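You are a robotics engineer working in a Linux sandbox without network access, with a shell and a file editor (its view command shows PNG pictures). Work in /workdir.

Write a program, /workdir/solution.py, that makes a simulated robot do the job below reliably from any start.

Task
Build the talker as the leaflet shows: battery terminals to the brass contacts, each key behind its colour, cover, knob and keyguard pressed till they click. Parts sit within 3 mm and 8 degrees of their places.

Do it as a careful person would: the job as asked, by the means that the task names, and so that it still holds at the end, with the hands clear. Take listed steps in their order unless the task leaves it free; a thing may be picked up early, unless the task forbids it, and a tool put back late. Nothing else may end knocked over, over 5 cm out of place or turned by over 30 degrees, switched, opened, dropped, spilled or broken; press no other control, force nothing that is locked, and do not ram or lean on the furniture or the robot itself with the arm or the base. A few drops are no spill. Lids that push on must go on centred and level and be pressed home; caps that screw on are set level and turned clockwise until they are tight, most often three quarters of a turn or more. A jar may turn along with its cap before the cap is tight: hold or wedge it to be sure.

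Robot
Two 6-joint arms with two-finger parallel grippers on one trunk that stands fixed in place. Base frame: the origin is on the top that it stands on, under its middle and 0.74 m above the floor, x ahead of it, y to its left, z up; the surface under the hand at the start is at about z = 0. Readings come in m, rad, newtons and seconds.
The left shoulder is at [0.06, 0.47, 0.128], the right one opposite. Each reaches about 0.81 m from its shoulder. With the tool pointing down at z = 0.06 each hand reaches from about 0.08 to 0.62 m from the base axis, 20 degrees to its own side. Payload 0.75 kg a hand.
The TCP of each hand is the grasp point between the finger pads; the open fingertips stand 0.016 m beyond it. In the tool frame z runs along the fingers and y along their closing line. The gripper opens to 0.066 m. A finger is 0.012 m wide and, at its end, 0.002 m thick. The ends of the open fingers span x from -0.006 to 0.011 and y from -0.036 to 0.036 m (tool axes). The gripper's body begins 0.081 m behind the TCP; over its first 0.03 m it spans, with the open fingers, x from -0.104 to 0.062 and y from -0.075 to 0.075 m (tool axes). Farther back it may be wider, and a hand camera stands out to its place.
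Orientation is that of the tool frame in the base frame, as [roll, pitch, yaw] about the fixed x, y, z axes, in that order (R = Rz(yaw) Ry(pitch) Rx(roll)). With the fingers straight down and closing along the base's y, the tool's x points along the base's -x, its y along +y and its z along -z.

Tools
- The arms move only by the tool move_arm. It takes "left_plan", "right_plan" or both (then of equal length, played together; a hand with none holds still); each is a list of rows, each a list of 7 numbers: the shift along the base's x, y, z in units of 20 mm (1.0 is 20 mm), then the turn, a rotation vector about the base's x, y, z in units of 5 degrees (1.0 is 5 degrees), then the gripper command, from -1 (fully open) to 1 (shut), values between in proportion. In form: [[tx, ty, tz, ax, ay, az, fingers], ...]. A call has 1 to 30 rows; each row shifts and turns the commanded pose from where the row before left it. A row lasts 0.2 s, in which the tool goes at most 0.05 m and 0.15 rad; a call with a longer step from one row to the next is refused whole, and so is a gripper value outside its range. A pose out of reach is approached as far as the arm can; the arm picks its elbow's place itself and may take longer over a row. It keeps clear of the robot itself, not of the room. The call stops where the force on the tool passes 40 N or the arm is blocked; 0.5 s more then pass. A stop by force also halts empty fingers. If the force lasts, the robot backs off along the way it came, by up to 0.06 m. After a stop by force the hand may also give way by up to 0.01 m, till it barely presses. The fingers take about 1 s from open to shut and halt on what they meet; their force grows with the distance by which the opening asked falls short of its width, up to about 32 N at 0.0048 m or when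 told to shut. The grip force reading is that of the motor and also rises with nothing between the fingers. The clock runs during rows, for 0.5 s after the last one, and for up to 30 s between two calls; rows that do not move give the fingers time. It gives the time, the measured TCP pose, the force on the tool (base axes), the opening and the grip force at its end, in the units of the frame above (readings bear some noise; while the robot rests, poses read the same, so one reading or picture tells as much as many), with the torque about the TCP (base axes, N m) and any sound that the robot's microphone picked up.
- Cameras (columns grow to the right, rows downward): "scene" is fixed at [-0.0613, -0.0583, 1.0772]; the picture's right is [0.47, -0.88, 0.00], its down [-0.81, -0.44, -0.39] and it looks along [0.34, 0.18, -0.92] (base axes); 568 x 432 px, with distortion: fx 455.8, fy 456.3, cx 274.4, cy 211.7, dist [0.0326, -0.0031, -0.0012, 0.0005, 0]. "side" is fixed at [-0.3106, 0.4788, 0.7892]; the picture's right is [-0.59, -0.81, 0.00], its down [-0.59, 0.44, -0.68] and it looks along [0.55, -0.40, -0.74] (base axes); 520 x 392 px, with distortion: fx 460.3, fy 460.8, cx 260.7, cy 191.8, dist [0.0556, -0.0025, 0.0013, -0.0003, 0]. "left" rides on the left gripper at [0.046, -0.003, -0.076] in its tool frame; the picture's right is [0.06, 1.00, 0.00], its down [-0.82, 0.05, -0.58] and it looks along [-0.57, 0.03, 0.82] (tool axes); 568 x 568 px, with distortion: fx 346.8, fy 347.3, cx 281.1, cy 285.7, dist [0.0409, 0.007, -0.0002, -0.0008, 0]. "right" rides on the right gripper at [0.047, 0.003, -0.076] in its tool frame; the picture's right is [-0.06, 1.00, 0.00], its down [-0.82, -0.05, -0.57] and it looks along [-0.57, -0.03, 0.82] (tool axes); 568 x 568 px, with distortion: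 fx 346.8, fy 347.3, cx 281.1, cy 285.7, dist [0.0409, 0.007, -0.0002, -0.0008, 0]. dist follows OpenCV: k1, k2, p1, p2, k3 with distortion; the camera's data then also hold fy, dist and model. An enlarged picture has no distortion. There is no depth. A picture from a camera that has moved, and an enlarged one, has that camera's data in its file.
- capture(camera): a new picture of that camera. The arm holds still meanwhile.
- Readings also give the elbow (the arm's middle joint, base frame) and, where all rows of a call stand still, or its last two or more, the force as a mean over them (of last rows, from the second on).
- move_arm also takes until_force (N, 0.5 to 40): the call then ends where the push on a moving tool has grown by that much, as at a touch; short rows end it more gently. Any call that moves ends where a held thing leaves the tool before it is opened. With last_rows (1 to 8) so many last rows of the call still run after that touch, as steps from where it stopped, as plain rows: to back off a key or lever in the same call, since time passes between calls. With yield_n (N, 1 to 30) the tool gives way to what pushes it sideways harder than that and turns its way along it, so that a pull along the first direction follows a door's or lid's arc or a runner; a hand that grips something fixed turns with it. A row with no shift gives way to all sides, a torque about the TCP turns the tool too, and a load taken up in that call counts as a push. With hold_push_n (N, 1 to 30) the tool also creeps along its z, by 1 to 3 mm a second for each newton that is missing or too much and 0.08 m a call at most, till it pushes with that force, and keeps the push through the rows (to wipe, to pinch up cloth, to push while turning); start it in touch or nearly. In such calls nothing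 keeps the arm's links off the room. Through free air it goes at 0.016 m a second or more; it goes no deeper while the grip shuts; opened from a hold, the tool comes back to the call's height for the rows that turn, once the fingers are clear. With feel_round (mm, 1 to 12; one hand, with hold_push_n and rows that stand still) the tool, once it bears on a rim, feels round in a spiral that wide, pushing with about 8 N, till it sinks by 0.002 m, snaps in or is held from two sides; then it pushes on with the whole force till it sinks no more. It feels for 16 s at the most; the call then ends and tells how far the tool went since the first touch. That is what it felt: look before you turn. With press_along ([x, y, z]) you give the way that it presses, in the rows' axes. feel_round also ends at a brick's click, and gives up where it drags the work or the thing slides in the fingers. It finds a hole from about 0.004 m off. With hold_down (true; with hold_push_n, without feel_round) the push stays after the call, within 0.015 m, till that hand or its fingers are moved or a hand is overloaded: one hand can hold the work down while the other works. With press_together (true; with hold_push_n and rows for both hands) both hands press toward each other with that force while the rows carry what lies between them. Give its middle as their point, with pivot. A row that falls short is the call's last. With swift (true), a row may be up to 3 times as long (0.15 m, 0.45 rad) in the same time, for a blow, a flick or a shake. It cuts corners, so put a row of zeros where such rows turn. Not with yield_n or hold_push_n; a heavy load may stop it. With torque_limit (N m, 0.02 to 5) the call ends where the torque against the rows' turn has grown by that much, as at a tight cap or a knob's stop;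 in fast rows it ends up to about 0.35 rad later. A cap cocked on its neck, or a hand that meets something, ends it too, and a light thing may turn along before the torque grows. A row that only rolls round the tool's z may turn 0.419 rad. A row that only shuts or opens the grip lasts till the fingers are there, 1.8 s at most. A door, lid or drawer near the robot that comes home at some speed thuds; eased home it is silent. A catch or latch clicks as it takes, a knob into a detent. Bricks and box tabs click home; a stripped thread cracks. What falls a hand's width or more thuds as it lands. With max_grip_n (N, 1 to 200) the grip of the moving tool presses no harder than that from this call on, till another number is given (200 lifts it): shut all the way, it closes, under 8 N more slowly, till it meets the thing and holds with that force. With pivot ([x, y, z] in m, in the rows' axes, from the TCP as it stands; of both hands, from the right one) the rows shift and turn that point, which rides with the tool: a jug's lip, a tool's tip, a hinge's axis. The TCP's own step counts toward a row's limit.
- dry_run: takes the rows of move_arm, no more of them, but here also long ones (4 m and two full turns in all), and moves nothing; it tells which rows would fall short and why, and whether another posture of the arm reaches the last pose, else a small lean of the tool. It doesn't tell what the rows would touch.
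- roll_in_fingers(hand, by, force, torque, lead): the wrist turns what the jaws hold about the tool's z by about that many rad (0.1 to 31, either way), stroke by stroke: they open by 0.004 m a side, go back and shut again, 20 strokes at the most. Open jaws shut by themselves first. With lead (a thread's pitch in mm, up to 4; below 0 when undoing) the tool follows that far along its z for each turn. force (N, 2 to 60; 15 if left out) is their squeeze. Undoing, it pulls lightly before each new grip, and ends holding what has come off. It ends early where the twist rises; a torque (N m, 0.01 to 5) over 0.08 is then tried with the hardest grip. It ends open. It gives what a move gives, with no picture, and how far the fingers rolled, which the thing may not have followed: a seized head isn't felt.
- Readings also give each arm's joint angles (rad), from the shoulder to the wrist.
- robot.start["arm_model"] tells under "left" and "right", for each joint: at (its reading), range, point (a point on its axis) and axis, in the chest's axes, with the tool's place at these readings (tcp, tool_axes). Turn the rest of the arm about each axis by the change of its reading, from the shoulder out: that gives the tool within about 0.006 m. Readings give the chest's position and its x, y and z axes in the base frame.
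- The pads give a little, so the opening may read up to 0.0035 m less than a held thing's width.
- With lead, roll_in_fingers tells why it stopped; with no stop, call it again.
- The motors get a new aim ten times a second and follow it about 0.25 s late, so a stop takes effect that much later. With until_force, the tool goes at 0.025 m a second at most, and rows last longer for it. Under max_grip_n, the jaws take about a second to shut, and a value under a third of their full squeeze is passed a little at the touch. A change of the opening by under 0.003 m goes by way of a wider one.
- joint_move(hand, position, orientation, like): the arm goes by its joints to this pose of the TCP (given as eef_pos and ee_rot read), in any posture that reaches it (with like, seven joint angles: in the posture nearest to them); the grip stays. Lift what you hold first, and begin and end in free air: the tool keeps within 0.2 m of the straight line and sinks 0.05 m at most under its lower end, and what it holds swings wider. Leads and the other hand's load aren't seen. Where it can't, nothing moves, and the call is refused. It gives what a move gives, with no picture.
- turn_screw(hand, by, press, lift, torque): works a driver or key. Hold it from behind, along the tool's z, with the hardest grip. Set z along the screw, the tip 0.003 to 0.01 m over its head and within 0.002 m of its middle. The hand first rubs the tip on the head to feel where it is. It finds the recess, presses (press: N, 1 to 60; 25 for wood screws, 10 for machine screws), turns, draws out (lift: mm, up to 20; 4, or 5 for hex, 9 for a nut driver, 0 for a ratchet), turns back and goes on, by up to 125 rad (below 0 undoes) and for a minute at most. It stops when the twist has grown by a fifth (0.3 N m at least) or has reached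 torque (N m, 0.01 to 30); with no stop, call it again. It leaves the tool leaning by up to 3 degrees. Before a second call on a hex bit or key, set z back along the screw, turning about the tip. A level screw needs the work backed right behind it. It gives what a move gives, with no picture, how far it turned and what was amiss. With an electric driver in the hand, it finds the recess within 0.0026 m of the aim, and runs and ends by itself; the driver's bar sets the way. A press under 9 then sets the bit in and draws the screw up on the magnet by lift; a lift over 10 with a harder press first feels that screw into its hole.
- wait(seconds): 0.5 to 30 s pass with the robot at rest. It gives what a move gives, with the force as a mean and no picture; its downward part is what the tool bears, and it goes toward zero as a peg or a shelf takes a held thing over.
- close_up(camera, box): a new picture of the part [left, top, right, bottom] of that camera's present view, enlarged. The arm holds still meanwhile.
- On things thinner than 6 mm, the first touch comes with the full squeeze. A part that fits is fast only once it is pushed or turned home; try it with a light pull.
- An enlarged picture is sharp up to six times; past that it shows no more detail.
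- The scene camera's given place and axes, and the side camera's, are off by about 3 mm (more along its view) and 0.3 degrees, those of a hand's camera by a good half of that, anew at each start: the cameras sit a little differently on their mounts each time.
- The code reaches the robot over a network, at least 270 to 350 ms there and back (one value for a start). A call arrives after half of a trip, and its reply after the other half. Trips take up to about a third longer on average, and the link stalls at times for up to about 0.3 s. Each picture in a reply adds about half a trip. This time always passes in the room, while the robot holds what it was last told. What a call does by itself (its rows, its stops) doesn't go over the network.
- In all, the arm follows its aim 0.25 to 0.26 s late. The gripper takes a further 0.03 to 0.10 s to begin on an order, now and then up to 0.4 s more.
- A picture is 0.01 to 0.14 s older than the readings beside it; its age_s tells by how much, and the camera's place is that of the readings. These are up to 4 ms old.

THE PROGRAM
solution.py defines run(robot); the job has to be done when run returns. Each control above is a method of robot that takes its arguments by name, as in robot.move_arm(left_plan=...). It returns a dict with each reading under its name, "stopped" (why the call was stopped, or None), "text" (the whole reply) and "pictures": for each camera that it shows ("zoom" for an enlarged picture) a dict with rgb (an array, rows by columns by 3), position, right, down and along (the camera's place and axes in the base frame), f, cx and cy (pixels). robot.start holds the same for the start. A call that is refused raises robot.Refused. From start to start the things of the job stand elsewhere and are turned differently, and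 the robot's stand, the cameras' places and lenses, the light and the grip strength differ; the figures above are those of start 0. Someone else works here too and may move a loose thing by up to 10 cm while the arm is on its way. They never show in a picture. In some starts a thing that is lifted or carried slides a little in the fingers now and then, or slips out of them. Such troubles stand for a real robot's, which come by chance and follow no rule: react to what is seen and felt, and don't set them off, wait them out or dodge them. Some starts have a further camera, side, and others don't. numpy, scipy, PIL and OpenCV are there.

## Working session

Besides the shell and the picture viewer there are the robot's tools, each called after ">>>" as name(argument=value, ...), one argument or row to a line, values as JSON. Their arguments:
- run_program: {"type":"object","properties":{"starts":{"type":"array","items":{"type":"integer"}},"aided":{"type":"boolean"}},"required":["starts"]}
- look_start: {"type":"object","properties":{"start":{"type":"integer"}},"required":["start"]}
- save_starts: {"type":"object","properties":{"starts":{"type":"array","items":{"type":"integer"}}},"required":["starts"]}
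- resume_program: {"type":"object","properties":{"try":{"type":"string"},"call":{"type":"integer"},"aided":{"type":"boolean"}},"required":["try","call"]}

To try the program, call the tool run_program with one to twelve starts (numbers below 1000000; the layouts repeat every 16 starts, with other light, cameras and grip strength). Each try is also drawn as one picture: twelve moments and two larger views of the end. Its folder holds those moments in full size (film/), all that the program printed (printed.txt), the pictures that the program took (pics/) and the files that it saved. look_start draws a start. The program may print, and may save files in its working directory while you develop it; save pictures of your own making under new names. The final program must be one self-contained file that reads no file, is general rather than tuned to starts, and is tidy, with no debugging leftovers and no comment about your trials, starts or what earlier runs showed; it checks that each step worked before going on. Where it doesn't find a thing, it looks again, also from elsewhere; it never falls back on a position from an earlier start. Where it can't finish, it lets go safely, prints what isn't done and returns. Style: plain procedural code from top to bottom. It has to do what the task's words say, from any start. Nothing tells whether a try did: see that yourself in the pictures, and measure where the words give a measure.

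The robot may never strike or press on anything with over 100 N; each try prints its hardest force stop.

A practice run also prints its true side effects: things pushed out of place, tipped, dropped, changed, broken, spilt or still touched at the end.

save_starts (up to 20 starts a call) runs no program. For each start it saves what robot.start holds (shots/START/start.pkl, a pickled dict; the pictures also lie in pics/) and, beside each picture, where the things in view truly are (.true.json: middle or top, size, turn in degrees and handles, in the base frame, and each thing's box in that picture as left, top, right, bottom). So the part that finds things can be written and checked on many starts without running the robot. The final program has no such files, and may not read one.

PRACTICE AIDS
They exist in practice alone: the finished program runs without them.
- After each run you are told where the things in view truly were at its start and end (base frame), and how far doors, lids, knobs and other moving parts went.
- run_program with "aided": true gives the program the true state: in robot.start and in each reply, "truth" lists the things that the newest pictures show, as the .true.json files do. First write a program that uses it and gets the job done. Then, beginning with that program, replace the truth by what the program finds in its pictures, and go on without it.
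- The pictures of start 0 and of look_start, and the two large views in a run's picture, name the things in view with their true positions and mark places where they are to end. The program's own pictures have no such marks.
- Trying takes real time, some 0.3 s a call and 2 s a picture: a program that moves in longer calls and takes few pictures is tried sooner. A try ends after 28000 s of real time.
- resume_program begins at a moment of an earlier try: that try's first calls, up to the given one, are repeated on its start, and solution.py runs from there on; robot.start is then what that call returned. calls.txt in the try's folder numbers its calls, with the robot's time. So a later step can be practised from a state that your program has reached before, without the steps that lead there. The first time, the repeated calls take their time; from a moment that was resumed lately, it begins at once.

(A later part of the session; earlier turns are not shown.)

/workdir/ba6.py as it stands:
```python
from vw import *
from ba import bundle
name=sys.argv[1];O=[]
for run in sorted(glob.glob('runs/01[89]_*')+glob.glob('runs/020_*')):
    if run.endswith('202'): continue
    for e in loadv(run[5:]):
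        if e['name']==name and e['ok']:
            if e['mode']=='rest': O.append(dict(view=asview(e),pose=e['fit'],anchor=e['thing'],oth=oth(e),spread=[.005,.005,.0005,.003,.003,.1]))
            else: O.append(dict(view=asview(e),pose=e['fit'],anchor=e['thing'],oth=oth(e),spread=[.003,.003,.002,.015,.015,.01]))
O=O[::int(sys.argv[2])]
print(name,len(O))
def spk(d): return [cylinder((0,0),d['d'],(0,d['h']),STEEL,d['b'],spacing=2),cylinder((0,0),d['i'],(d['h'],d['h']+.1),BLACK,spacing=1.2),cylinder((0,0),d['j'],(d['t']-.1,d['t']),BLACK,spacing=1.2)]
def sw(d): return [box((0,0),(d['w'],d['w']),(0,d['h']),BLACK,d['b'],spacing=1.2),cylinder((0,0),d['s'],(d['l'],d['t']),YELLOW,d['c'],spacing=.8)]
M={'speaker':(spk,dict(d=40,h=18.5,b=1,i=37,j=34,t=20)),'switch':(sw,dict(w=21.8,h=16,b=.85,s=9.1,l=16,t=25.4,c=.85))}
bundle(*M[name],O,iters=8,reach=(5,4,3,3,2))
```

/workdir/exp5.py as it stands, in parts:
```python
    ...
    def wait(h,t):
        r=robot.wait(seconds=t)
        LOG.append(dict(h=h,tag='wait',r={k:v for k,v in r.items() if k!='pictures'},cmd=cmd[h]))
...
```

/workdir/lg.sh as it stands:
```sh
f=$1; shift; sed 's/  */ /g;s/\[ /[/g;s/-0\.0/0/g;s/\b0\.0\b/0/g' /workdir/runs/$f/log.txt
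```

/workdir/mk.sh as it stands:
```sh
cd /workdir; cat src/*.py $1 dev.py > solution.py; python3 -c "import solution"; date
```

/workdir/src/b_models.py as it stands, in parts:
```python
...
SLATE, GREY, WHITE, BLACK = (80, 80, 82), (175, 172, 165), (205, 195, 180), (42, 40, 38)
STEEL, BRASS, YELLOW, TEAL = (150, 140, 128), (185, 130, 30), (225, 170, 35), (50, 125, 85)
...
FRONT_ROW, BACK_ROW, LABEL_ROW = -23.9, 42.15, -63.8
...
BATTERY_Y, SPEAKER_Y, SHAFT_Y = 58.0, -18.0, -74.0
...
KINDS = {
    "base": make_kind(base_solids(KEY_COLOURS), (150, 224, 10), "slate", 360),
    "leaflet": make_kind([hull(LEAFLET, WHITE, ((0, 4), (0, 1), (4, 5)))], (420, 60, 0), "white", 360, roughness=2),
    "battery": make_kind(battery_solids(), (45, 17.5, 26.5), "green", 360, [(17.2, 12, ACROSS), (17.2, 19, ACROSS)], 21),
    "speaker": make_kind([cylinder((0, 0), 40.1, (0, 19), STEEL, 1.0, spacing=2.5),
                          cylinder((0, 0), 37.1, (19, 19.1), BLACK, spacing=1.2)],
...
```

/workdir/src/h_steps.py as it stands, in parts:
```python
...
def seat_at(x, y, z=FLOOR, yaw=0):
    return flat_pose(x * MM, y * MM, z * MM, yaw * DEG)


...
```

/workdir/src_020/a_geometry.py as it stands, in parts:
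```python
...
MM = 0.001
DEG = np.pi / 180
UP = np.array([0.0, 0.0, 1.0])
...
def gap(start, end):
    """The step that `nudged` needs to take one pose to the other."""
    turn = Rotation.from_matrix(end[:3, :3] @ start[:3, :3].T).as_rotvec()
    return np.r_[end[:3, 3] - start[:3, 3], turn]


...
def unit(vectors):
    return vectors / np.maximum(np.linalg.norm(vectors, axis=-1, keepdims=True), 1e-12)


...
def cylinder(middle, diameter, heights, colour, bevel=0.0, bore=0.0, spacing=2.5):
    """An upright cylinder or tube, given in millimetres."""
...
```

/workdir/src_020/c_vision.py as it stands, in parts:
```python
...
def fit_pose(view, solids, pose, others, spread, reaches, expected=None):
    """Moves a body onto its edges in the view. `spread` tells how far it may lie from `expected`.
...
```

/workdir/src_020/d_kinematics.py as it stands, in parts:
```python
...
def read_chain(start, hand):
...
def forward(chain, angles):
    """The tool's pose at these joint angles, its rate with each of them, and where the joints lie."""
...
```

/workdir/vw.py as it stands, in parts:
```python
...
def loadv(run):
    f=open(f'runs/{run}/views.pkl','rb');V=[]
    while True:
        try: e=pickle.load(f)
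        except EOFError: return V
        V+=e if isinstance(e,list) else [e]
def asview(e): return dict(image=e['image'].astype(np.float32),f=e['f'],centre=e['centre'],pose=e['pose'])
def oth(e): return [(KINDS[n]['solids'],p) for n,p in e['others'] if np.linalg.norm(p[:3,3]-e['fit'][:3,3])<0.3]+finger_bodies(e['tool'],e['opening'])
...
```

>>> run_program(
  starts=[1000,1111,1222,1333,1444,1555,1666],
)

```text
start 1000: the program ran to its end; ended at 801 s after 353 calls; force stops 0; side effects: none; picture: runs/021_start1000/film.png
truly, at the start (base frame, m): block battery middle [0.246, 0.242, 0.013], turned -69.0 degrees; small speaker middle [0.185, 0.055, 0.01], turned -122.0 degrees; key switch middle [0.097, 0.282, 0.013], turned -53.0 degrees; blue key middle [0.205, -0.139, 0.013], turned -54.0 degrees; key switch middle [0.111, 0.048, 0.013], turned 16.0 degrees; green key middle [0.292, -0.353, 0.013], turned -179.0 degrees; key switch middle [0.164, 0.315, 0.013], turned -108.0 degrees; red key middle [0.31, -0.176, 0.013], turned 42.0 degrees; speaker cover middle [0.42, 0.33, 0.017], turned -96.0 degrees; volume knob middle [0.341, 0.328, 0.01], turned -129.0 degrees; keyguard middle [0.41, -0.25, 0.014], turned 82.0 degrees
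truly, at the end (base frame, m): block battery middle [0.358, 0.079, 0.023], turned -90.0 degrees; small speaker middle [0.359, 0.002, 0.02], turned -106.0 degrees; key switch middle [0.293, 0.02, 0.023], turned -90.0 degrees; blue key middle [0.292, 0.088, 0.041], turned -54.0 degrees; key switch middle [0.293, -0.048, 0.023], turned 90.0 degrees; green key middle [0.292, 0.019, 0.041], turned -163.0 degrees; key switch middle [0.293, 0.088, 0.023], turned -180.0 degrees; red key middle [0.292, -0.049, 0.041], turned 39.0 degrees; speaker cover middle [0.359, 0.02, 0.027], turned -90.0 degrees; volume knob middle [0.359, -0.054, 0.054], turned -159.0 degrees; keyguard middle [0.293, 0.02, 0.024], turned 90.0 degrees
The talker is built.

start 1111: the program ran to its end; ended at 1018 s after 441 calls; force stops 0; side effects: none; picture: runs/021_start1111/film.png
truly, at the start (base frame, m): block battery middle [0.118, 0.119, 0.013], turned -104.0 degrees; small speaker middle [0.517, 0.33, 0.01], turned -179.0 degrees; key switch middle [0.263, -0.135, 0.013], turned -40.0 degrees; blue key middle [0.179, -0.251, 0.013], turned -118.0 degrees; key switch middle [0.171, 0.104, 0.013], turned 128.0 degrees; green key middle [0.28, -0.365, 0.013], turned -95.0 degrees; key switch middle [0.433, 0.052, 0.013], turned -164.0 degrees; red key middle [0.196, -0.166, 0.013], turned 90.0 degrees; speaker cover middle [0.413, 0.321, 0.017], turned -88.0 degrees; volume knob middle [0.19, 0.302, 0.01], turned -82.0 degrees; keyguard middle [0.378, -0.287, 0.014], turned -77.0 degrees; talker base middle [0.317, 0.02, 0.028], turned -90.0 degrees; leaflet middle [0.579, 0.014, 0.133], turned -86.0 degrees
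truly, at the end (base frame, m): block battery middle [0.36, 0.077, 0.023], turned -90.0 degrees; small speaker middle [0.361, 0.0, 0.02], turned -137.0 degrees; key switch middle [0.294, -0.049, 0.023], turned 0.0 degrees; blue key middle [0.295, 0.087, 0.041], turned -13.0 degrees; key switch middle [0.295, 0.087, 0.023], turned 90.0 degrees; green key middle [0.295, 0.019, 0.041], turned -2.0 degrees; key switch middle [0.295, 0.018, 0.023], turned 180.0 degrees; red key middle [0.294, -0.049, 0.041], turned 73.0 degrees; speaker cover middle [0.361, 0.018, 0.027], turned -90.0 degrees; volume knob middle [0.36, -0.056, 0.054], turned 83.0 degrees; keyguard middle [0.294, 0.018, 0.024], turned -90.0 degrees
Trying again, as the speaker does not go in.
The talker is not finished: the keyguard does not click. Not fitted: none.

start 1222: the program ran to its end; ended at 814 s after 369 calls; force stops 0; side effects: none; picture: runs/021_start1222/film.png
truly, at the start (base frame, m): block battery middle [0.215, 0.15, 0.013], turned -87.0 degrees; small speaker middle [0.217, 0.451, 0.01], turned -35.0 degrees; key switch middle [0.459, 0.195, 0.013], turned 180.0 degrees; blue key middle [0.172, -0.229, 0.013], turned -65.0 degrees; key switch middle [0.459, 0.109, 0.013], turned -170.0 degrees; green key middle [0.207, -0.397, 0.013], turned 80.0 degrees; key switch middle [0.278, 0.202, 0.013], turned 69.0 degrees; red key middle [0.153, -0.089, 0.013], turned -125.0 degrees; speaker cover middle [0.378, 0.27, 0.017], turned -86.0 degrees; volume knob middle [0.338, 0.443, 0.01], turned -55.0 degrees; keyguard middle [0.392, -0.265, 0.014], turned -83.0 degrees; talker base middle [0.317, 0.02, 0.028], turned -90.0 degrees; leaflet middle [0.606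, 0.043, 0.133], turned -91.0 degrees
truly, at the end (base frame, m): block battery middle [0.358, 0.079, 0.023], turned -90.0 degrees; small speaker middle [0.358, 0.003, 0.02], turned 70.0 degrees; key switch middle [0.293, 0.021, 0.023], turned -180.0 degrees; blue key middle [0.292, 0.088, 0.041], turned -141.0 degrees; key switch middle [0.293, -0.048, 0.023], turned -180.0 degrees; green key middle [0.293, 0.02, 0.041], turned -100.0 degrees; key switch middle [0.292, 0.088, 0.023], turned 0.0 degrees; red key middle [0.293, -0.048, 0.041], turned -155.0 degrees; speaker cover middle [0.358, 0.021, 0.027], turned -90.0 degrees; volume knob middle [0.359, -0.053, 0.054], turned 50.0 degrees; keyguard middle [0.292, 0.02, 0.024], turned -90.0 degrees
The talker is built.

start 1333: the program ran to its end; ended at 746 s after 332 calls; force stops 0; side effects: none; picture: runs/021_start1333/film.png
truly, at the start (base frame, m): block battery middle [0.264, 0.19, 0.013], turned -47.0 degrees; small speaker middle [0.462, 0.035, 0.01], turned 91.0 degrees; key switch middle [0.323, 0.318, 0.013], turned -1.0 degrees; blue key middle [0.203, -0.261, 0.013], turned -90.0 degrees; key switch middle [0.473, -0.044, 0.013], turned -46.0 degrees; green key middle [0.233, -0.429, 0.013], turned 107.0 degrees; key switch middle [0.122, 0.229, 0.013], turned 115.0 degrees; red key middle [0.295, -0.222, 0.013], turned -86.0 degrees; speaker cover middle [0.429, 0.254, 0.017], turned -76.0 degrees; volume knob middle [0.267, 0.302, 0.01], turned 36.0 degrees; keyguard middle [0.442, -0.321, 0.014], turned -75.0 degrees; talker base middle [0.317, -0.03, 0.028], turned -90.0 degrees; leaflet middle [0.615, -0.017, 0.133], turned -90.0 degrees
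truly, at the end (base frame, m): small speaker middle [0.36, -0.048, 0.02], turned 77.0 degrees; key switch middle [0.294, 0.039, 0.023], turned -90.0 degrees; blue key middle [0.294, 0.039, 0.041], turned -134.0 degrees; key switch middle [0.294, -0.097, 0.023], turned 0.0 degrees; green key middle [0.293, -0.029, 0.041], turned 92.0 degrees; key switch middle [0.294, -0.029, 0.023], turned 90.0 degrees; red key middle [0.294, -0.098, 0.041], turned -86.0 degrees; speaker cover middle [0.36, -0.029, 0.027], turned -90.0 degrees; volume knob middle [0.36, -0.103, 0.054], turned -174.0 degrees; keyguard middle [0.294, -0.029, 0.024], turned -90.0 degrees
The talker is built.

start 1444: the program ran to its end; ended at 770 s after 346 calls; force stops 0; side effects: none; picture: runs/021_start1444/film.png
truly, at the start (base frame, m): block battery middle [0.261, 0.178, 0.013], turned -49.0 degrees; small speaker middle [0.483, 0.142, 0.01], turned -154.0 degrees; key switch middle [0.059, 0.258, 0.013], turned -66.0 degrees; blue key middle [0.334, -0.354, 0.013], turned -77.0 degrees; key switch middle [0.359, 0.379, 0.013], turned -122.0 degrees; green key middle [0.358, -0.48, 0.013], turned -140.0 degrees; key switch middle [0.094, 0.013, 0.013], turned 103.0 degrees; red key middle [0.269, -0.223, 0.013], turned -91.0 degrees; speaker cover middle [0.37, 0.218, 0.017], turned -96.0 degrees; volume knob middle [0.113, 0.272, 0.01], turned -64.0 degrees; keyguard middle [0.45, -0.301, 0.014], turned -80.0 degrees
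truly, at the end (base frame, m): block battery middle [0.359, 0.028, 0.023], turned -90.0 degrees; small speaker middle [0.359, -0.048, 0.02], turned -170.0 degrees; key switch middle [0.293, -0.03, 0.023], turned 90.0 degrees; blue key middle [0.292, 0.037, 0.041], turned -48.0 degrees; key switch middle [0.293, 0.038, 0.023], turned -180.0 degrees; green key middle [0.292, -0.031, 0.041], turned -95.0 degrees; key switch middle [0.293, -0.098, 0.023], turned -180.0 degrees; red key middle [0.293, -0.099, 0.041], turned -91.0 degrees; speaker cover middle [0.359, -0.03, 0.027], turned -90.0 degrees; volume knob middle [0.359, -0.104, 0.054], turned 128.0 degrees; keyguard middle [0.293, -0.03, 0.024], turned -90.0 degrees
The talker is built.

start 1555: the program ran to its end; ended at 782 s after 364 calls; force stops 0; side effects: none; picture: runs/021_start1555/film.png
truly, at the start (base frame, m): block battery middle [0.14, 0.18, 0.013], turned -99.0 degrees; small speaker middle [0.138, 0.064, 0.01], turned -37.0 degrees; key switch middle [0.248, 0.278, 0.013], turned -62.0 degrees; blue key middle [0.144, -0.218, 0.013], turned -59.0 degrees; key switch middle [0.265, 0.209, 0.013], turned -18.0 degrees; green key middle [0.204, -0.336, 0.013], turned -69.0 degrees; key switch middle [0.194, 0.128, 0.013], turned -104.0 degrees; red key middle [0.284, -0.183, 0.013], turned -157.0 degrees; speaker cover middle [0.397, 0.326, 0.017], turned -96.0 degrees; volume knob middle [0.29, 0.336, 0.01], turned 135.0 degrees; keyguard middle [0.385, -0.263, 0.014], turned -95.0 degrees; talker base middle [0.317, 0.02, 0.028], turned -90.0 degrees; leaflet middle [0.587, -0.043, 0.133], turned -95.0 degrees
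truly, at the end (base frame, m): block battery middle [0.359, 0.078, 0.023], turned -90.0 degrees; small speaker middle [0.359, 0.002, 0.02], turned -7.0 degrees; key switch middle [0.293, 0.089, 0.023], turned -90.0 degrees; blue key middle [0.293, 0.089, 0.041], turned -76.0 degrees; key switch middle [0.293, 0.021, 0.023], turned -90.0 degrees; green key middle [0.293, 0.021, 0.041], turned 95.0 degrees; key switch middle [0.293, -0.047, 0.023], turned -90.0 degrees; red key middle [0.294, -0.047, 0.041], turned -174.0 degrees; speaker cover middle [0.359, 0.02, 0.027], turned -90.0 degrees; volume knob middle [0.359, -0.054, 0.054], turned -90.0 degrees; keyguard middle [0.293, 0.02, 0.024], turned -90.0 degrees
The talker is built.

start 1666: the program ran to its end; ended at 780 s after 349 calls; force stops 0; side effects: none; picture: runs/021_start1666/film.png
truly, at the start (base frame, m): block battery middle [0.202, 0.136, 0.013], turned -46.0 degrees; small speaker middle [0.024, 0.093, 0.01], turned 14.0 degrees; key switch middle [0.208, 0.271, 0.013], turned 122.0 degrees; blue key middle [0.116, -0.214, 0.013], turned -65.0 degrees; key switch middle [0.205, 0.202, 0.013], turned -94.0 degrees; green key middle [0.221, -0.428, 0.013], turned -61.0 degrees; key switch middle [0.387, 0.04, 0.013], turned -1.0 degrees; red key middle [0.133, -0.101, 0.013], turned -99.0 degrees; speaker cover middle [0.342, 0.264, 0.017], turned -93.0 degrees; volume knob middle [0.238, 0.316, 0.01], turned -92.0 degrees; keyguard middle [0.337, -0.341, 0.014], turned -75.0 degrees; talker base middle [0.267, -0.03, 0.028], turned -90.0 degrees; leaflet middle [0.551, -0.012, 0.133], turned -92.0 degrees
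truly, at the end (base frame, m): block battery middle [0.308, 0.029, 0.023], turned -90.0 degrees; small speaker middle [0.309, -0.048, 0.02], turned -15.0 degrees; key switch middle [0.243, 0.038, 0.023], turned 90.0 degrees; blue key middle [0.243, 0.039, 0.041], turned -107.0 degrees; key switch middle [0.243, -0.03, 0.023], turned -90.0 degrees; green key middle [0.243, -0.03, 0.041], turned -31.0 degrees; key switch middle [0.243, -0.098, 0.023], turned 0.0 degrees; red key middle [0.244, -0.098, 0.041], turned -129.0 degrees; speaker cover middle [0.309, -0.03, 0.027], turned -90.0 degrees; volume knob middle [0.309, -0.104, 0.054], turned 88.0 degrees; keyguard middle [0.243, -0.03, 0.024], turned -90.0 degrees
The talker is built.
```

```bash
cd /workdir && python3 sm.py 021 | cut -c1-700; bash lg.sh 021_start1111 | grep -E "heard" | cut -c1-120
```

```text
== 021_start1000
PLAN battery 0.68 left 0 17.2 | sight 39 battery False m 0.00 n 0  | REFIND 39 battery [248.9 242.2 0.0] | FOUND 42 [([316.4, 190.8])] | BAND 749 0.93 0.01
PLAN keyguard 0.52 right 10 58.0 | sight 326 base False m 0.94 n 16  | sight 326 base False m 0.56 n 15  | SET -0.8 0.4 0 | OK[-0.1 0.0 1.2 -0.1 -0.2 0] | !! 349 snap | PRESS keyguard [-0.6 1.9] [0.0 4.1 9.7] 3 | END 817 317 MB 61
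  plain:  bat spe cov kno swi swi swi(3.7,3.7) blu gre red | END 817 317 MB 61
== 021_start1111
PLAN speaker 1.7 left 10 40.0 | SET 3.8 4.5 0 | SET 5.4 4.9 0 | SET 5.5 8.7 0 | SET 6.3 3.7 0 | TROUBLE the speaker does not go in
PLAN keyguard 0.69 right 10 58.0 | SET -1.6 8.9 0 | !! 382 pop | OK[0.2 0.1 1.2 -0.1 -0.1 -0.1] | !! 395 snap | PRESS keyguard [-0.5 0.0] [-4.8 8.5 3.9] 2 | sight 401 base False m 1.00 n 19  | sight 401 base False m 1.00 n 19  | REFIND BASE 401 [321.1 20.9] | REFIND BASE 404 [321.3 20.2] | REFIND BASE 408 [321.3 20.2] | REFIND BASE 411 [321.7 21.2] | PRESS keyguard [-1.1 17.5] [-11.1 17.2 30.0] 2 | sight 430 base False m 1.00 n 18  | sight 430 base False m 0.52 n 13  | REFIND BASE 430 [321.7 21.2] | REFIND BASE 433 [321.7 19.8] | REFIND BASE 437 [321.7 19.8] | REFIND BASE 440 [322.3 20.5] | END 983 317 MB 89
  plain:  bat spe(4.5,5.3,1.6) cov kno swi swi swi blu gre red | END 983 317 MB 89
== 021_start1222
labels ['blue', 'green', 'red'] ['battery'] | BAND 705 0.93 0.0
PLAN keyguard 0.57 right 10 58.0 | sight 325 keyguard False m 0.08 n 20  | REFIND 325 keyguard [390.1 -258.8 0.0] | FOUND 327 [([346.4, -301.6])]
  plain: bat spe cov kno swi swi swi blu gre red key | END 854 317 MB 69
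== 021_start1333
  plain:  bat spe cov kno swi(3.9,3.9) swi swi blu gre red key | END 751 317 MB 55
== 021_start1444
  plain:  bat spe cov kno swi swi swi blu gre red key | END 816 317 MB 58
== 021_start1555
labels ['blue', 'green', 'red'] ['blue key', 'green key'] | BAND 571 0.94 0.64 | BAND 619 0.94 0.0
  plain: bat spe cov kno swi swi swi blu gre(5.7,-1.7) red key | END 797 317 MB 60
== 021_start1666
labels ['blue', 'green', 'red'] ['speaker'] | BAND 635 0.93 0.0
  plain: bat spe cov kno swi swi swi blu gre red key | END 819 317 MB 65
 !! 172 move_arm None ['heard: snap']
 !! 199 move_arm None ['heard: snap']
 !! 382 move_arm None ['heard: pop']
 !! 395 move_arm None ['heard: snap']
```

```bash
cd /workdir && bash lg.sh 021_start1111 | awk '/^PLAN keyguard/{p=1} p' | cut -c1-105 | grep -B9 -E "^(SET|PRESS) keyguard" | head -36
```

```text
 creep 373 dz 5.3 z 60.9 miss [0.9 1.6 4.4 0.6 -0.2 0] F [1.5 1.7 -7.5]
 creep 374 dz 4.4 z 66.3 miss [-0.4 -1.8 -1.0 -0.3 -0.1 -0.1] F [4.7 10.1 -3.6]
 creep 375 dz -1.0 z 67.6 miss [-0.9 -2.1 -2.3 -0.3 0.2 -0.1] F [8.0 13.3 -2.8]
 creep 376 dz -9.0 z 56.8 miss [1.6 2.2 1.8 0.1 0 -0.1] F [3.3 6.9 0.9]
 creep 377 dz -9.0 z 56.7 miss [0.3 -0.1 -8.9 -0.3 0.1 0.3] F [-6.9 -12.2 -0.1]
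 creep 378 dz -4.0 z 54.4 miss [-1.3 -2.8 -1.7 -0.7 0.4 0.1] F [-7.9 -14.3 -1.6]
 creep 379 dz -4.0 z 51.5 miss [-1.0 -1.1 -1.1 -0.3 0.1 0.1] F [-0.6 -0.8 2.0]
 creep 380 dz -4.0 z 48.4 miss [-0.5 -0.5 -0.9 -0.1 0 0] F [1.0 1.5 3.4]
 creep 381 dz -4.0 z 45.7 miss [0.6 -0.4 -1.3 -0.2 0.1 0] F [2.1 3.5 8.4]
SET keyguard -1.6 8.9 0
--
SEATED keyguard [0.2 0.1 1.2 -0.1 -0.1 -0.1]
 travel 388 right [300.2 -490.1 278.0] miss [-3.1 -0.3 -15.0 -0.8 1.3 -0.2] q [-0.1 -0.4 1.7 0.1 1.8 -0.1
 travel 390 left [300.3 19.3 104.0] miss [3.2 -3.1 14.0 -1.7 0.6 -0.1] q [1.1 0.6 1.2 0 1.4 0.6] t 837
 sight 391 base True m 0.99 n 168 tool [0.7 0.4 0.4 0.1 0 0] thing [0 0 0 0] rest [-0.1 -0.1 -0.1 0 0 0]
 creep 392 dz -13.4 z 76.4 miss [0.9 0.1 0.8 0 -0.2 0.1] F [1.0 -2.1 3.5]
 creep 393 dz -9.0 z 67.9 miss [0 -0.4 -0.5 0 0 -0.2] F [1.6 -3.0 4.0]
 creep 394 dz -9.0 z 58.5 miss [-0.7 0.5 0.4 0 0 -0.1] F [1.5 -1.9 4.3]
 !! 395 move_arm None ['heard: snap']
 creep 395 dz -4.7 z 54.8 miss [-1.0 -0.2 -1.0 0.1 0.3 0] F [-4.8 8.5 3.9]
PRESS keyguard [-0.5 0] [-4.8 8.5 3.9] 2
--
 creep 416 dz -9.0 z 65.3 miss [-1.1 -1.4 0.5 -0.2 -0.3 -0.1] F [1.7 -1.8 4.2]
 creep 417 dz -9.0 z 55.7 miss [0.1 -0.6 0.6 -0.1 -0.1 -0.1] F [1.0 -2.5 3.5]
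 creep 418 dz -3.0 z 54.2 miss [0 -0.4 -1.5 -0.1 -0.1 -0.1] F [0.6 -1.1 9.5]
 creep 419 dz -3.0 z 54.2 miss [0.1 -0.2 -3.0 -0.1 -0.1 -0.1] F [3.1 -1.6 15.2]
 creep 420 dz -4.0 z 54.1 miss [0 -0.2 -3.9 0 0 -0.1] F [0.4 2.9 19.2]
 creep 421 dz -4.0 z 54.0 miss [0 -0.2 -4.0 0.2 0.2 -0.1] F [-1.6 4.7 22.0]
 creep 422 dz -4.0 z 54.2 miss [0.3 0.5 -4.2 0.6 0.7 -0.8] F [-6.3 13.6 22.0]
 creep 423 dz -4.0 z 54.1 miss [0.2 0.7 -3.9 0.2 0.2 -0.8] F [-13.5 25.1 21.8]
 creep 424 dz -4.0 z 54.1 miss [0.2 0.8 -4.0 0.4 0.1 -0.5] F [-11.1 17.2 30.0]
PRESS keyguard [-1.1 17.5] [-11.1 17.2 30.0] 2
```

```bash
cd /workdir && cat runs/0[12]*/log.txt | grep -o "[a-z_]* None \['heard[^]]*" | sort | uniq -c; grep -l "heard: pop" runs/*/log.txt; sed -n '378,384p' runs/021_start1111/calls.txt; ls runs/021_start1111; cat exp14.py | head -40; bash lg.sh 021_start1111 | grep -A4 "SET keyguard" | cut -c1-110
```

```text
      4 move_arm None ['heard: pop'
      1 move_arm None ['heard: pop', 'stops so far: 1, the hardest at 40 N'
    104 move_arm None ['heard: snap'
      1 move_arm None ['heard: snap', 'stops so far: 2, the hardest at 41 N'
runs/012_start3/log.txt
runs/013_start1/log.txt
runs/018_start4/log.txt
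runs/021_start1111/log.txt
378 825.5 s move_arm
379 827.3 s move_arm
380 828.9 s move_arm
381 830.6 s move_arm
382 832.4 s move_arm
383 835.2 s move_arm
384 837.0 s move_arm
calls.txt
film
film.png
log.txt
moves.pkl
pics
printed.txt
solution.py
views.pkl


def run(robot):
    import pickle
    job = make_job(robot)
    for arm in sorted(job["arms"], key=lambda arm: -abs(arm["tool"][1, 3])):
        park(job, arm)
    arm = job["arms"][0]
    arm["asked opening"] = 36 * MM
    out = []
    for target in [(0.095, 0.35), (0.184, 0.445), (0.092, 0.336), (0.217, 0.451), (0.024, 0.093), (0.094, 0.013)]:
        p = np.array([*target, 0])
        b = bearing_of(arm, p)
        r = np.clip(np.linalg.norm(p[:2] - arm["shoulder"][:2]), 0.2, 0.28)
        travel(job, arm, make_pose((arm["shoulder"][0] + r * np.cos(b), arm["shoulder"][1] + r * np.sin(b), 0.12)) @ pointing_down(b))
        for yaw in range(0, 360, 30):
            for pitch in (-40, -20, 0, 20, 40):
                tool = flat_pose(*target) @ grasp_on(KINDS["switch"], b + yaw * DEG, pitch * DEG)
                qs = [posture_for(arm, raised(tool, h)) for h in (0.085, 0.04, 0.02, 0.01, 0)]
                if any(q is None for q in qs):
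                    out.append((target, yaw, pitch, tool, None, None)); continue
                course = list(np.linspace(arm["angles"], qs[0], 4)) + qs[1:]
                poses = [forward(arm["chain"], q)[0] for q in course]
                rows = [[*map(float, gap(a, c) / np.repeat([20 * MM, 5 * DEG], 3)), 1 - 2 * 36 / 66] for a, c in zip(poses, poses[1:])]
                rep = robot.dry_run(left_plan=rows)
                out.append((target, yaw, pitch, tool, qs, {k: v for k, v in rep.items() if k != 'pictures'}))
    pickle.dump((out, job["robot bodies"], arm["chain"]), open('dry.pkl', 'wb'))
SET keyguard -1.6 8.9 0
 !! 382 move_arm None ['heard: pop']
 creep 383 dz 59.1 z 94.3 miss [-0.8 0.3 10.1 1.0 -0.7 0.2] F [1.5 2.2 -6.6]
 creep 384 dz 10.1 z 106.0 miss [-1.8 0.5 -1.7 -0.1 0.1 0.1] F [9.1 16.1 0.7]
 travel 385 right [277.6 -23.5 117.2] miss [0.6 -1.4 -6.9 0.6 1.6 0.3] q [1.1 0.3 1.6 0 0.9 0] t 826
```

```bash
cd /workdir && cat > exp20.py <<'E'


def run(robot):
    import pickle
    M = {m['n']: m for m in pickle.load(open('/workdir/runs/021_start1111/moves.pkl', 'rb'))}
    chain = read_chain(pickle.load(open('/workdir/shots/1111/start.pkl', 'rb')), 'right')
    def rows(m, fingers, still):
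        poses = [forward(chain, a)[0] for a in [m['before'], *m['course']]]
        steps = [gap(a, b) / np.repeat([20 * MM, 5 * DEG], 3) for a, b in zip(poses, poses[1:])]
        return [[*map(float, s), fingers] for s in steps + [np.zeros(6)] * still]
    def say(tag, r):
        print(tag, r['right_eef_pos'], r['right_wrist_force'], r['right_gripper_width'], [l for l in r['text'].splitlines() if 'heard' in l], r.get('heard'))
    print([k for k in robot.start if not k.startswith(('left', 'right'))])
    say('381', robot.move_arm(right_plan=rows(M[381], 1.0, 2)))
    say('wait', robot.wait(seconds=1.0))
    say('open', robot.move_arm(right_plan=[[0, 0, 0, 0, 0, 0, 1 - 2 * 61.5 / 66]] * 5))
    say('ease', robot.move_arm(right_plan=rows(M[382], 1 - 2 * 61.5 / 66, 2)))
    say('rise', robot.move_arm(right_plan=rows(M[383], 1 - 2 * 61.5 / 66, 2)))
E
bash mk.sh exp20.py
```

```text
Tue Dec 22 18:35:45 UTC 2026
```

>>> save_starts(
  starts=[1111],
)

```text
shots/1111: start.pkl, pics/000_scene.true.json, pics/000_right.true.json, pics/000_left.true.json, pics/000_side.true.json
```

>>> resume_program(
  try="021_start1111",
  call=380,
)

```text
start 1111: the program ran to its end; ended at 839 s after 5 calls; force stops 0; side effects: none; picture: runs/023_start1111/film.png
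truly, at the start (base frame, m): block battery middle [0.118, 0.119, 0.013], turned -104.0 degrees; small speaker middle [0.517, 0.33, 0.01], turned -179.0 degrees; key switch middle [0.263, -0.135, 0.013], turned -40.0 degrees; blue key middle [0.179, -0.251, 0.013], turned -118.0 degrees; key switch middle [0.171, 0.104, 0.013], turned 128.0 degrees; green key middle [0.28, -0.365, 0.013], turned -95.0 degrees; key switch middle [0.433, 0.052, 0.013], turned -164.0 degrees; red key middle [0.196, -0.166, 0.013], turned 90.0 degrees; speaker cover middle [0.413, 0.321, 0.017], turned -88.0 degrees; volume knob middle [0.19, 0.302, 0.01], turned -82.0 degrees; keyguard middle [0.378, -0.287, 0.014], turned -77.0 degrees; talker base middle [0.317, 0.02, 0.028], turned -90.0 degrees; leaflet middle [0.579, 0.014, 0.133], turned -86.0 degrees
truly, at the end (base frame, m): block battery middle [0.359, 0.076, 0.023], turned -90.0 degrees; small speaker middle [0.36, 0.0, 0.02], turned -137.0 degrees; key switch middle [0.294, -0.05, 0.023], turned 0.0 degrees; blue key middle [0.294, 0.086, 0.041], turned -13.0 degrees; key switch middle [0.294, 0.086, 0.023], turned 90.0 degrees; green key middle [0.294, 0.018, 0.041], turned -2.0 degrees; key switch middle [0.294, 0.018, 0.023], turned 180.0 degrees; red key middle [0.294, -0.049, 0.041], turned 73.0 degrees; speaker cover middle [0.36, 0.018, 0.027], turned -90.0 degrees; volume knob middle [0.36, -0.056, 0.054], turned 83.0 degrees; keyguard middle [0.294, 0.018, 0.024], turned -90.0 degrees; talker base middle [0.318, 0.018, 0.028], turned -90.0 degrees; leaflet middle [0.579, 0.014, 0.133], turned -86.0 degrees
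['stopped', 'text', 'time_s', 'chest position', 'chest axes', 'pictures', 'arm_model']
381 [0.2927, 0.0186, 0.0508] [2.0, 3.0, 8.8] 0.0575 [] None
wait [0.2926, 0.0187, 0.0506] [0.8, 2.9, 8.1] 0.0575 [] None
open [0.2913, 0.019, 0.0503] [-4.4, -7.0, 5.5] 0.0607 ['heard: snap'] snap
ease [0.2911, 0.0189, 0.0503] [-4.7, -6.8, -0.9] 0.0616 [] None
rise [0.2917, 0.0171, 0.1] [-0.2, 0.4, -6.1] 0.0616 ['heard: pop'] pop
```

```bash
cd /workdir && bash lg.sh 021_start1111 | awk '/^PLAN/{p=/speaker/} p' > /tmp/s.txt; grep -E "held|SET|SEATED|sight.*speaker" /tmp/s.txt | cut -c1-112; grep -B3 "^SET" /tmp/s.txt | grep -v "^--" | cut -c1-90 | head -16; ids=$(grep held /tmp/s.txt | awk '{print $2"c"}' | sed -n '3p;4p;6p;9p;10p;11p'); python3 vw.py 021_start1111 3 420 $ids
```

```text
 sight 61 speaker True m 0.94 n 147 tool [0 0 -0.2 0 0 0] thing [1.0 1.0 0 0] rest [-0.2 0 0.5 -0.2 -0.3 0]
 sight 64 speaker True m 0.73 n 101 tool [0 -0.1 -0.5 0 0.1 0] thing [-0.2 0.2 0 0] rest [-0.5 0.1 1.0 -0.3 -0.6
 held 69 speaker True m 0.86 n 101 [-0.5 -0.1 -1.0 0 -1.7 0] open 37.7
 held 71 speaker True m 0.83 n -1 [0 0 0 0 0 0] open 37.7
 held 74 speaker True m 0.96 n -1 [0 0 0 0 0 0] open 37.7
SET speaker 3.8 4.5 0
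 held 80 speaker True m 0.87 n 103 [-0.8 -0.1 -1.4 -0.1 -8.1 0] open 37.7
SET speaker 5.4 4.9 0
 held 85 speaker True m 0.78 n 91 [0.4 -0.2 0.6 0 -0.8 0] open 37.7
SET speaker 5.5 8.7 0
 held 90 speaker True m 0.78 n 93 [0.1 -0.1 -0.6 0 -1.0 0] open 37.7
SET speaker 6.3 3.7 0
 sight 109 speaker True m 0.86 n 137 tool [-0.1 0 0.1 -0.1 0.1 0] thing [3.7 1.0 0 0.3] rest [0 -0.2 -0.4 0.2 -0
 sight 112 speaker True m 0.79 n 117 tool [0 -0.2 -0.2 0 0.2 0] thing [0.4 0.4 0 0] rest [0 0.1 0.3 -0.1 -0.8 0]
 held 117 speaker True m 0.99 n 109 [-0.3 0 -0.2 0.1 0.1 0] open 37.9
 held 119 speaker True m 0.84 n -1 [0 0 0 0 0 0] open 38.1
 held 121 speaker True m 0.95 n -1 [0 0 0 0 0 0] open 38.1
SET speaker 4.5 4.4 0
 held 129 speaker True m 0.67 n 87 [-0.2 0 -0.5 0 -0.3 0] open 38.1
SET speaker 5.3 6.5 0
 held 139 speaker True m 0.68 n 87 [-0.1 0 0.1 0 -0.2 0] open 38.1
SET speaker 1.6 10.0 0
 sight 154 speaker True m 0.99 n 142 tool [0 0 0 0 0 0] thing [0.6 -0.6 0.3 0] rest [0.2 -0.2 -0.4 0.1 -0.2 0]
SEATED speaker [0.6 -0.6 0.3 0.3 -0.6 0]
 creep 75 dz -5.3 z 45.6 miss [0.4 0.6 0.7 -0.1 0 0.1] F [1.5 -2.9 2.9]
 creep 76 dz -9.0 z 39.9 miss [0.7 -0.6 -3.3 -0.1 0 0.1] F [-0.1 -0.1 11.6]
 creep 77 dz -4.0 z 39.0 miss [0.7 -0.8 -3.2 0.4 0.3 -0.1] F [-0.3 -0.9 17.6]
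SET speaker 3.8 4.5 0
 creep 81 dz -4.4 z 41.3 miss [0.1 -1.2 2.9 -0.3 -0.1 0] F [-10.8 16.8 -2.0]
 creep 82 dz 0.4 z 41.7 miss [-0.1 -0.2 0 -0.3 -0.1 0] F [-5.6 9.0 3.5]
 creep 83 dz -9.0 z 38.6 miss [0.2 0 -5.9 0.2 0 0] F [1.7 -2.8 17.6]
SET speaker 5.4 4.9 0
 creep 86 dz -1.0 z 41.6 miss [0.5 -0.6 3.2 -0.2 0 -0.1] F [-5.4 9.4 -0.3]
 creep 87 dz -9.0 z 38.6 miss [0.7 -1.0 -6.0 0 0 -0.1] F [-11.5 18.2 5.8]
 creep 88 dz -4.0 z 39.3 miss [-0.3 0.5 -4.7 0.2 0.2 0.1] F [-2.5 3.0 15.9]
SET speaker 5.5 8.7 0
 creep 92 dz -0.6 z 40.6 miss [-0.2 -0.3 1.0 -0.1 0 0.1] F [-11.0 18.4 -2.8]
 creep 93 dz 1.0 z 43.7 miss [-0.6 0.6 -2.1 0.1 0.1 0.1] F [-2.7 5.9 -4.2]
 creep 94 dz -9.0 z 39.4 miss [0.4 0.4 -4.7 0 0 0.1] F [2.9 -5.4 13.2]
SET speaker 6.3 3.7 0
```

View /workdir/pics/m.png

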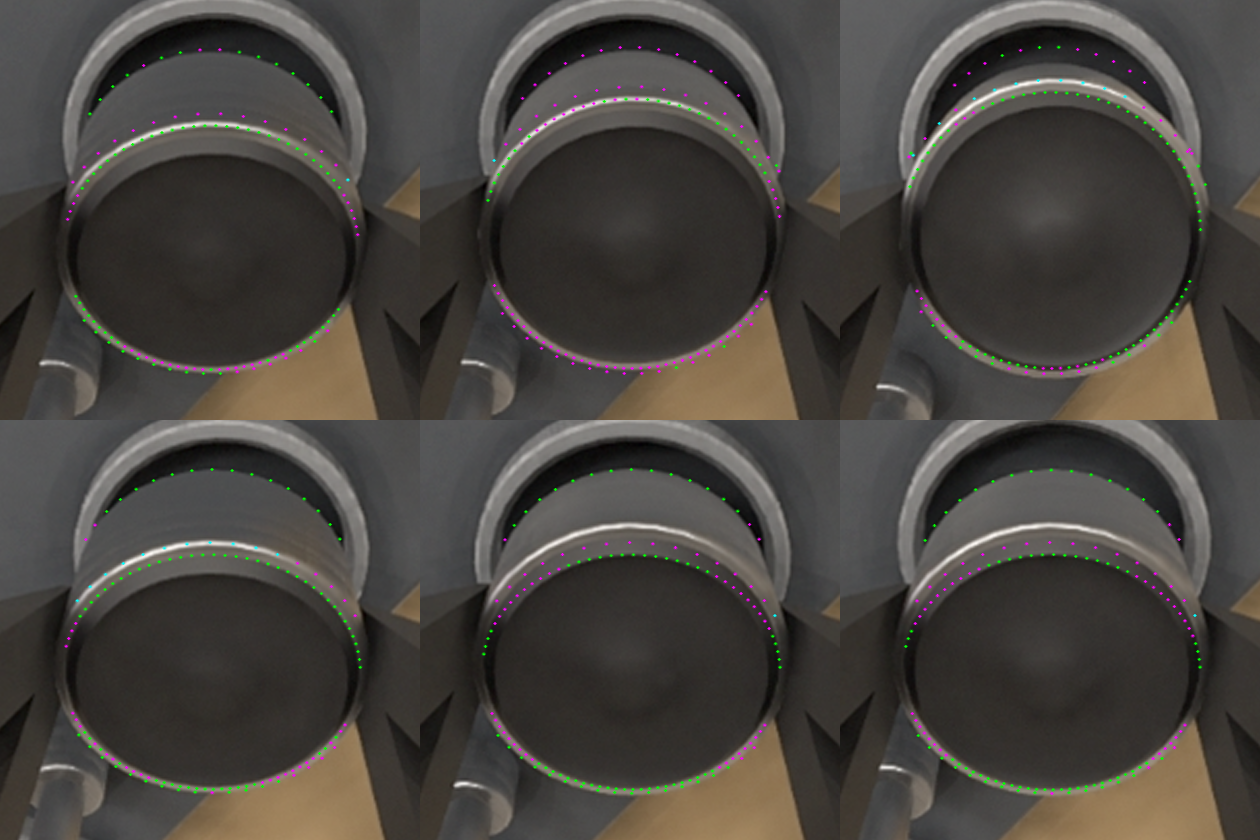

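```bash
cd /workdir && cat > t17.py <<'E'
from vw import *
def spk(d,h,b,i,t): return [cylinder((0,0),d,(0,h),STEEL,b,spacing=2),cylinder((0,0),i,(t-.1,t),BLACK,spacing=1.2)]
MS={'old':spk(40,19.3,.3,37,19.7),'now':KINDS['speaker']['solids'],'a':spk(40.3,18.55,.65,37.2,18.65),'e':spk(40,18.5,.8,37,18.6),'f':spk(40.2,18.5,1,37.2,18.6),'g':spk(40.2,18.5,1,37.2,19)}
E=[e for run in sorted(glob.glob('runs/019_*')+glob.glob('runs/02[01]_*')) for e in loadv(run[5:]) if e['name']=='speaker' and e['ok'] and e['mode']=='rest' and e['thing'][2,3]>.005]
for k,M in MS.items():
    out=[]
    for e in E:
        v=asview(e);seat=dict(e['others'])['base']@seat_at(BACK_ROW,SPEAKER_Y)
        f=fit_pose(v,M,seat,oth(e),[.003,.003,1e-5,1e-4,1e-4,1e-4],(8,5,3,2,2))
        g=gap(seat,f['pose']);x=unit((v['pose'][:3,3]-seat[:3,3])*(1,1,0))
        out.append([f['match'],g[:3]@x*1000,g[:3]@np.cross(UP,x)*1000,np.degrees(np.arccos(unit(v['pose'][:3,3]-seat[:3,3])[2]))])
    print(k,len(out),np.mean(out,0),np.std(out,0))
E
python3 t17.py
```

```text
old 21 [ 0.94 -0.73  0.02 34.14] [0.03 0.16 0.22 0.91]
now 21 [ 0.95 -1.14  0.02 34.14] [0.03 0.17 0.22 0.91]
a 21 [ 0.95 -1.51  0.02 34.14] [0.03 0.18 0.22 0.91]
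e 21 [ 0.92 -1.53  0.02 34.14] [0.04 0.19 0.23 0.91]
f 21 [ 0.94 -1.55  0.02 34.14] [0.03 0.18 0.22 0.91]
g 21 [ 0.94 -1.14  0.03 34.14] [0.03 0.17 0.22 0.91]
```

```bash
cd /workdir && python3 - <<'E'
s=open('ba6.py').read()
s=s.replace("(d['h'],d['h']+.1),BLACK,spacing=1.2)","(d['h'],d['h']+.1),(80,76,70),spacing=2.5)")
open('ba6.py','w').write(s)
E
timeout 500 python3 ba6.py speaker 2
cat > t17.py <<'E'
from vw import *
def spk(d,h,b,i,j,t,s=2.5): return [cylinder((0,0),d,(0,h),STEEL,b,spacing=2),cylinder((0,0),i,(h,h+.1),(80,76,70),spacing=s),cylinder((0,0),j,(t-.1,t),BLACK,spacing=1)]
MS={'now':KINDS['speaker']['solids'],**{a:spk(*eval(a)) for a in sys.argv[1:]}}
E=[]
for run in sorted(glob.glob('runs/01[89]_*')+glob.glob('runs/02[01]_*')):
    V=[e for e in loadv(run[5:]) if e['name']=='speaker' and e['ok']]
    E+=[(a,b) for a,b in zip(V,V[1:]) if a['mode']=='rest' and b['mode']=='held']
for k,M in MS.items():
    out=[]
    for pair in E:
      o=[]
      for e in pair:
        v=asview(e);f=fit_pose(v,M,e['thing'],oth(e),[.005,.005,.005,.1,.1,.1],(12,8,5,3,2))
        x=unit(e['tool'][:3,0]*(1,1,0));g=gap(e['thing'],f['pose'])
        o+=[f['match'],g[:3]@x*1000,g[2]*1000,f['pose'][:3,2]@x/DEG]
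      out.append(o)
    print(k,len(out),'\n ',np.mean(out,0),'\n ',np.std(out,0))
E
python3 t17.py 40,18.5,.8,37.2,34,20
```

```text
speaker 57
0 0.816 0.88 1.45
7 0.778 0.271 0.17
d=40.62, h=16.16, b=-0.97, i=37.16, j=37.36, t=18.04
weak: ['h', 'b']
now 30 
  [ 0.83 -0.22  0.57  1.38  0.87 -0.45 -0.25  1.21] 
  [0.05 0.47 0.5  1.08 0.06 0.47 0.7  0.84]
40,18.5,.8,37.2,34,20 30 
  [ 0.44  3.92  7.78  1.59  0.59 -0.12  1.78  5.16] 
  [0.07 1.59 0.93 1.48 0.08 1.42 2.69 2.28]
```

```bash
cd /workdir && sed -i 's/^def spk.*/def spk(d,h,b,i,t): return [cylinder((0,0),d,(0,h),STEEL,b,spacing=2),cylinder((0,0),i,(t-.1,t),BLACK,.01,spacing=1.2)]/' t17.py && python3 t17.py 40.1,19,1,37.1,19.1 40,18.5,.8,37.2,18.6 40,19.3,.3,37,19.7 40,18,.5,37,18.1
cat > t19.py <<'E'
import glob,re,numpy as np,collections
D=collections.defaultdict(list)
for d in sorted(glob.glob('runs/01[89]_*')+glob.glob('runs/02[01]_*')):
    L=open(d+'/log.txt').read().split('\n')
    for i,l in enumerate(L):
        if l.startswith('PLAN'): plan=l.split()
        if l.startswith('SET'):
            w=l.split();nxt=next((x for x in L[i+1:] if x.startswith(('SE','TR'))),'')
            if float(w[-2])>2.5 and nxt.startswith('SEATED'): D[w[-4]].append(float(w[-3]))
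for k,v in D.items(): print(k,len(v),np.round(np.mean(v),1),np.round(np.std(v),1),sorted(v)[-4:])
E
python3 t19.py; for d in runs/01[89]_* runs/02[01]_*; do bash lg.sh $(basename $d) | awk '/^PLAN/{p=/speaker/} p' | grep -E "^PLAN|^SET" | awk '{printf "%s ", ($1=="PLAN"? "|"$5: $3)}'; done
```

```text
now 30 
  [ 0.83 -0.22  0.57  1.38  0.87 -0.45 -0.25  1.21] 
  [0.05 0.47 0.5  1.08 0.06 0.47 0.7  0.84]
40.1,19,1,37.1,19.1 30 
  [ 0.84 -0.34  0.25 -0.1   0.93 -0.18 -0.09 -0.33] 
  [0.06 0.33 0.35 1.07 0.06 0.42 0.68 0.93]
40,18.5,.8,37.2,18.6 30 
  [ 0.78 -0.51  0.46 -0.08  0.91 -0.15  0.39  0.49] 
  [0.06 0.36 0.36 1.06 0.06 0.44 0.69 0.96]
40,19.3,.3,37,19.7 30 
  [ 0.86 -0.3  -0.18  0.03  0.94 -0.69 -0.99  0.11] 
  [0.06 0.32 0.33 1.13 0.06 0.51 0.76 0.85]
40,18,.5,37,18.1 30 
  [ 0.79 -0.24  1.48 -0.02  0.9   0.04  1.19  0.43] 
  [0.07 0.36 0.35 1.14 0.08 0.41 0.68 1.12]
speaker 21 1.5 0.6 [1.9, 2.5, 2.7, 2.9]
knob 10 -0.2 1.3 [-0.0, 0.9, 1.3, 1.9]
key 21 0.5 0.5 [1.0, 1.0, 1.1, 1.4]
cover 5 0.9 2.1 [-0.2, 0.0, 0.7, 4.9]
switch 18 1.4 1.3 [2.3, 2.9, 3.7, 3.9]
keyguard 4 -0.8 0.7 [-1.6, -1.0, -1.0, 0.4]
battery 1 1.3 0.0 [1.3]
|0 1.1 |10 1.7 |10 1.0 |20 1.2 |10 0.3 |10 0.6 |10 2.5 |10 2.7 |10 1.9 |0 0.5 |20 0.3 |10 0.9 |10 |0 0.1 |20 0.9 |10 4.1 7.1 3.6 4.5 |10 3.3 3.3 3.1 4.4 |10 1.0 |10 1.2 |20 1.9 |10 1.0 |10 1.1 |10 0.7 |10 1.2 |10 3.8 5.4 5.5 6.3 |10 4.5 5.3 1.6 |10 2.9 |20 1.7 |20 1.6 |10 1.4 |20 1.7 
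```

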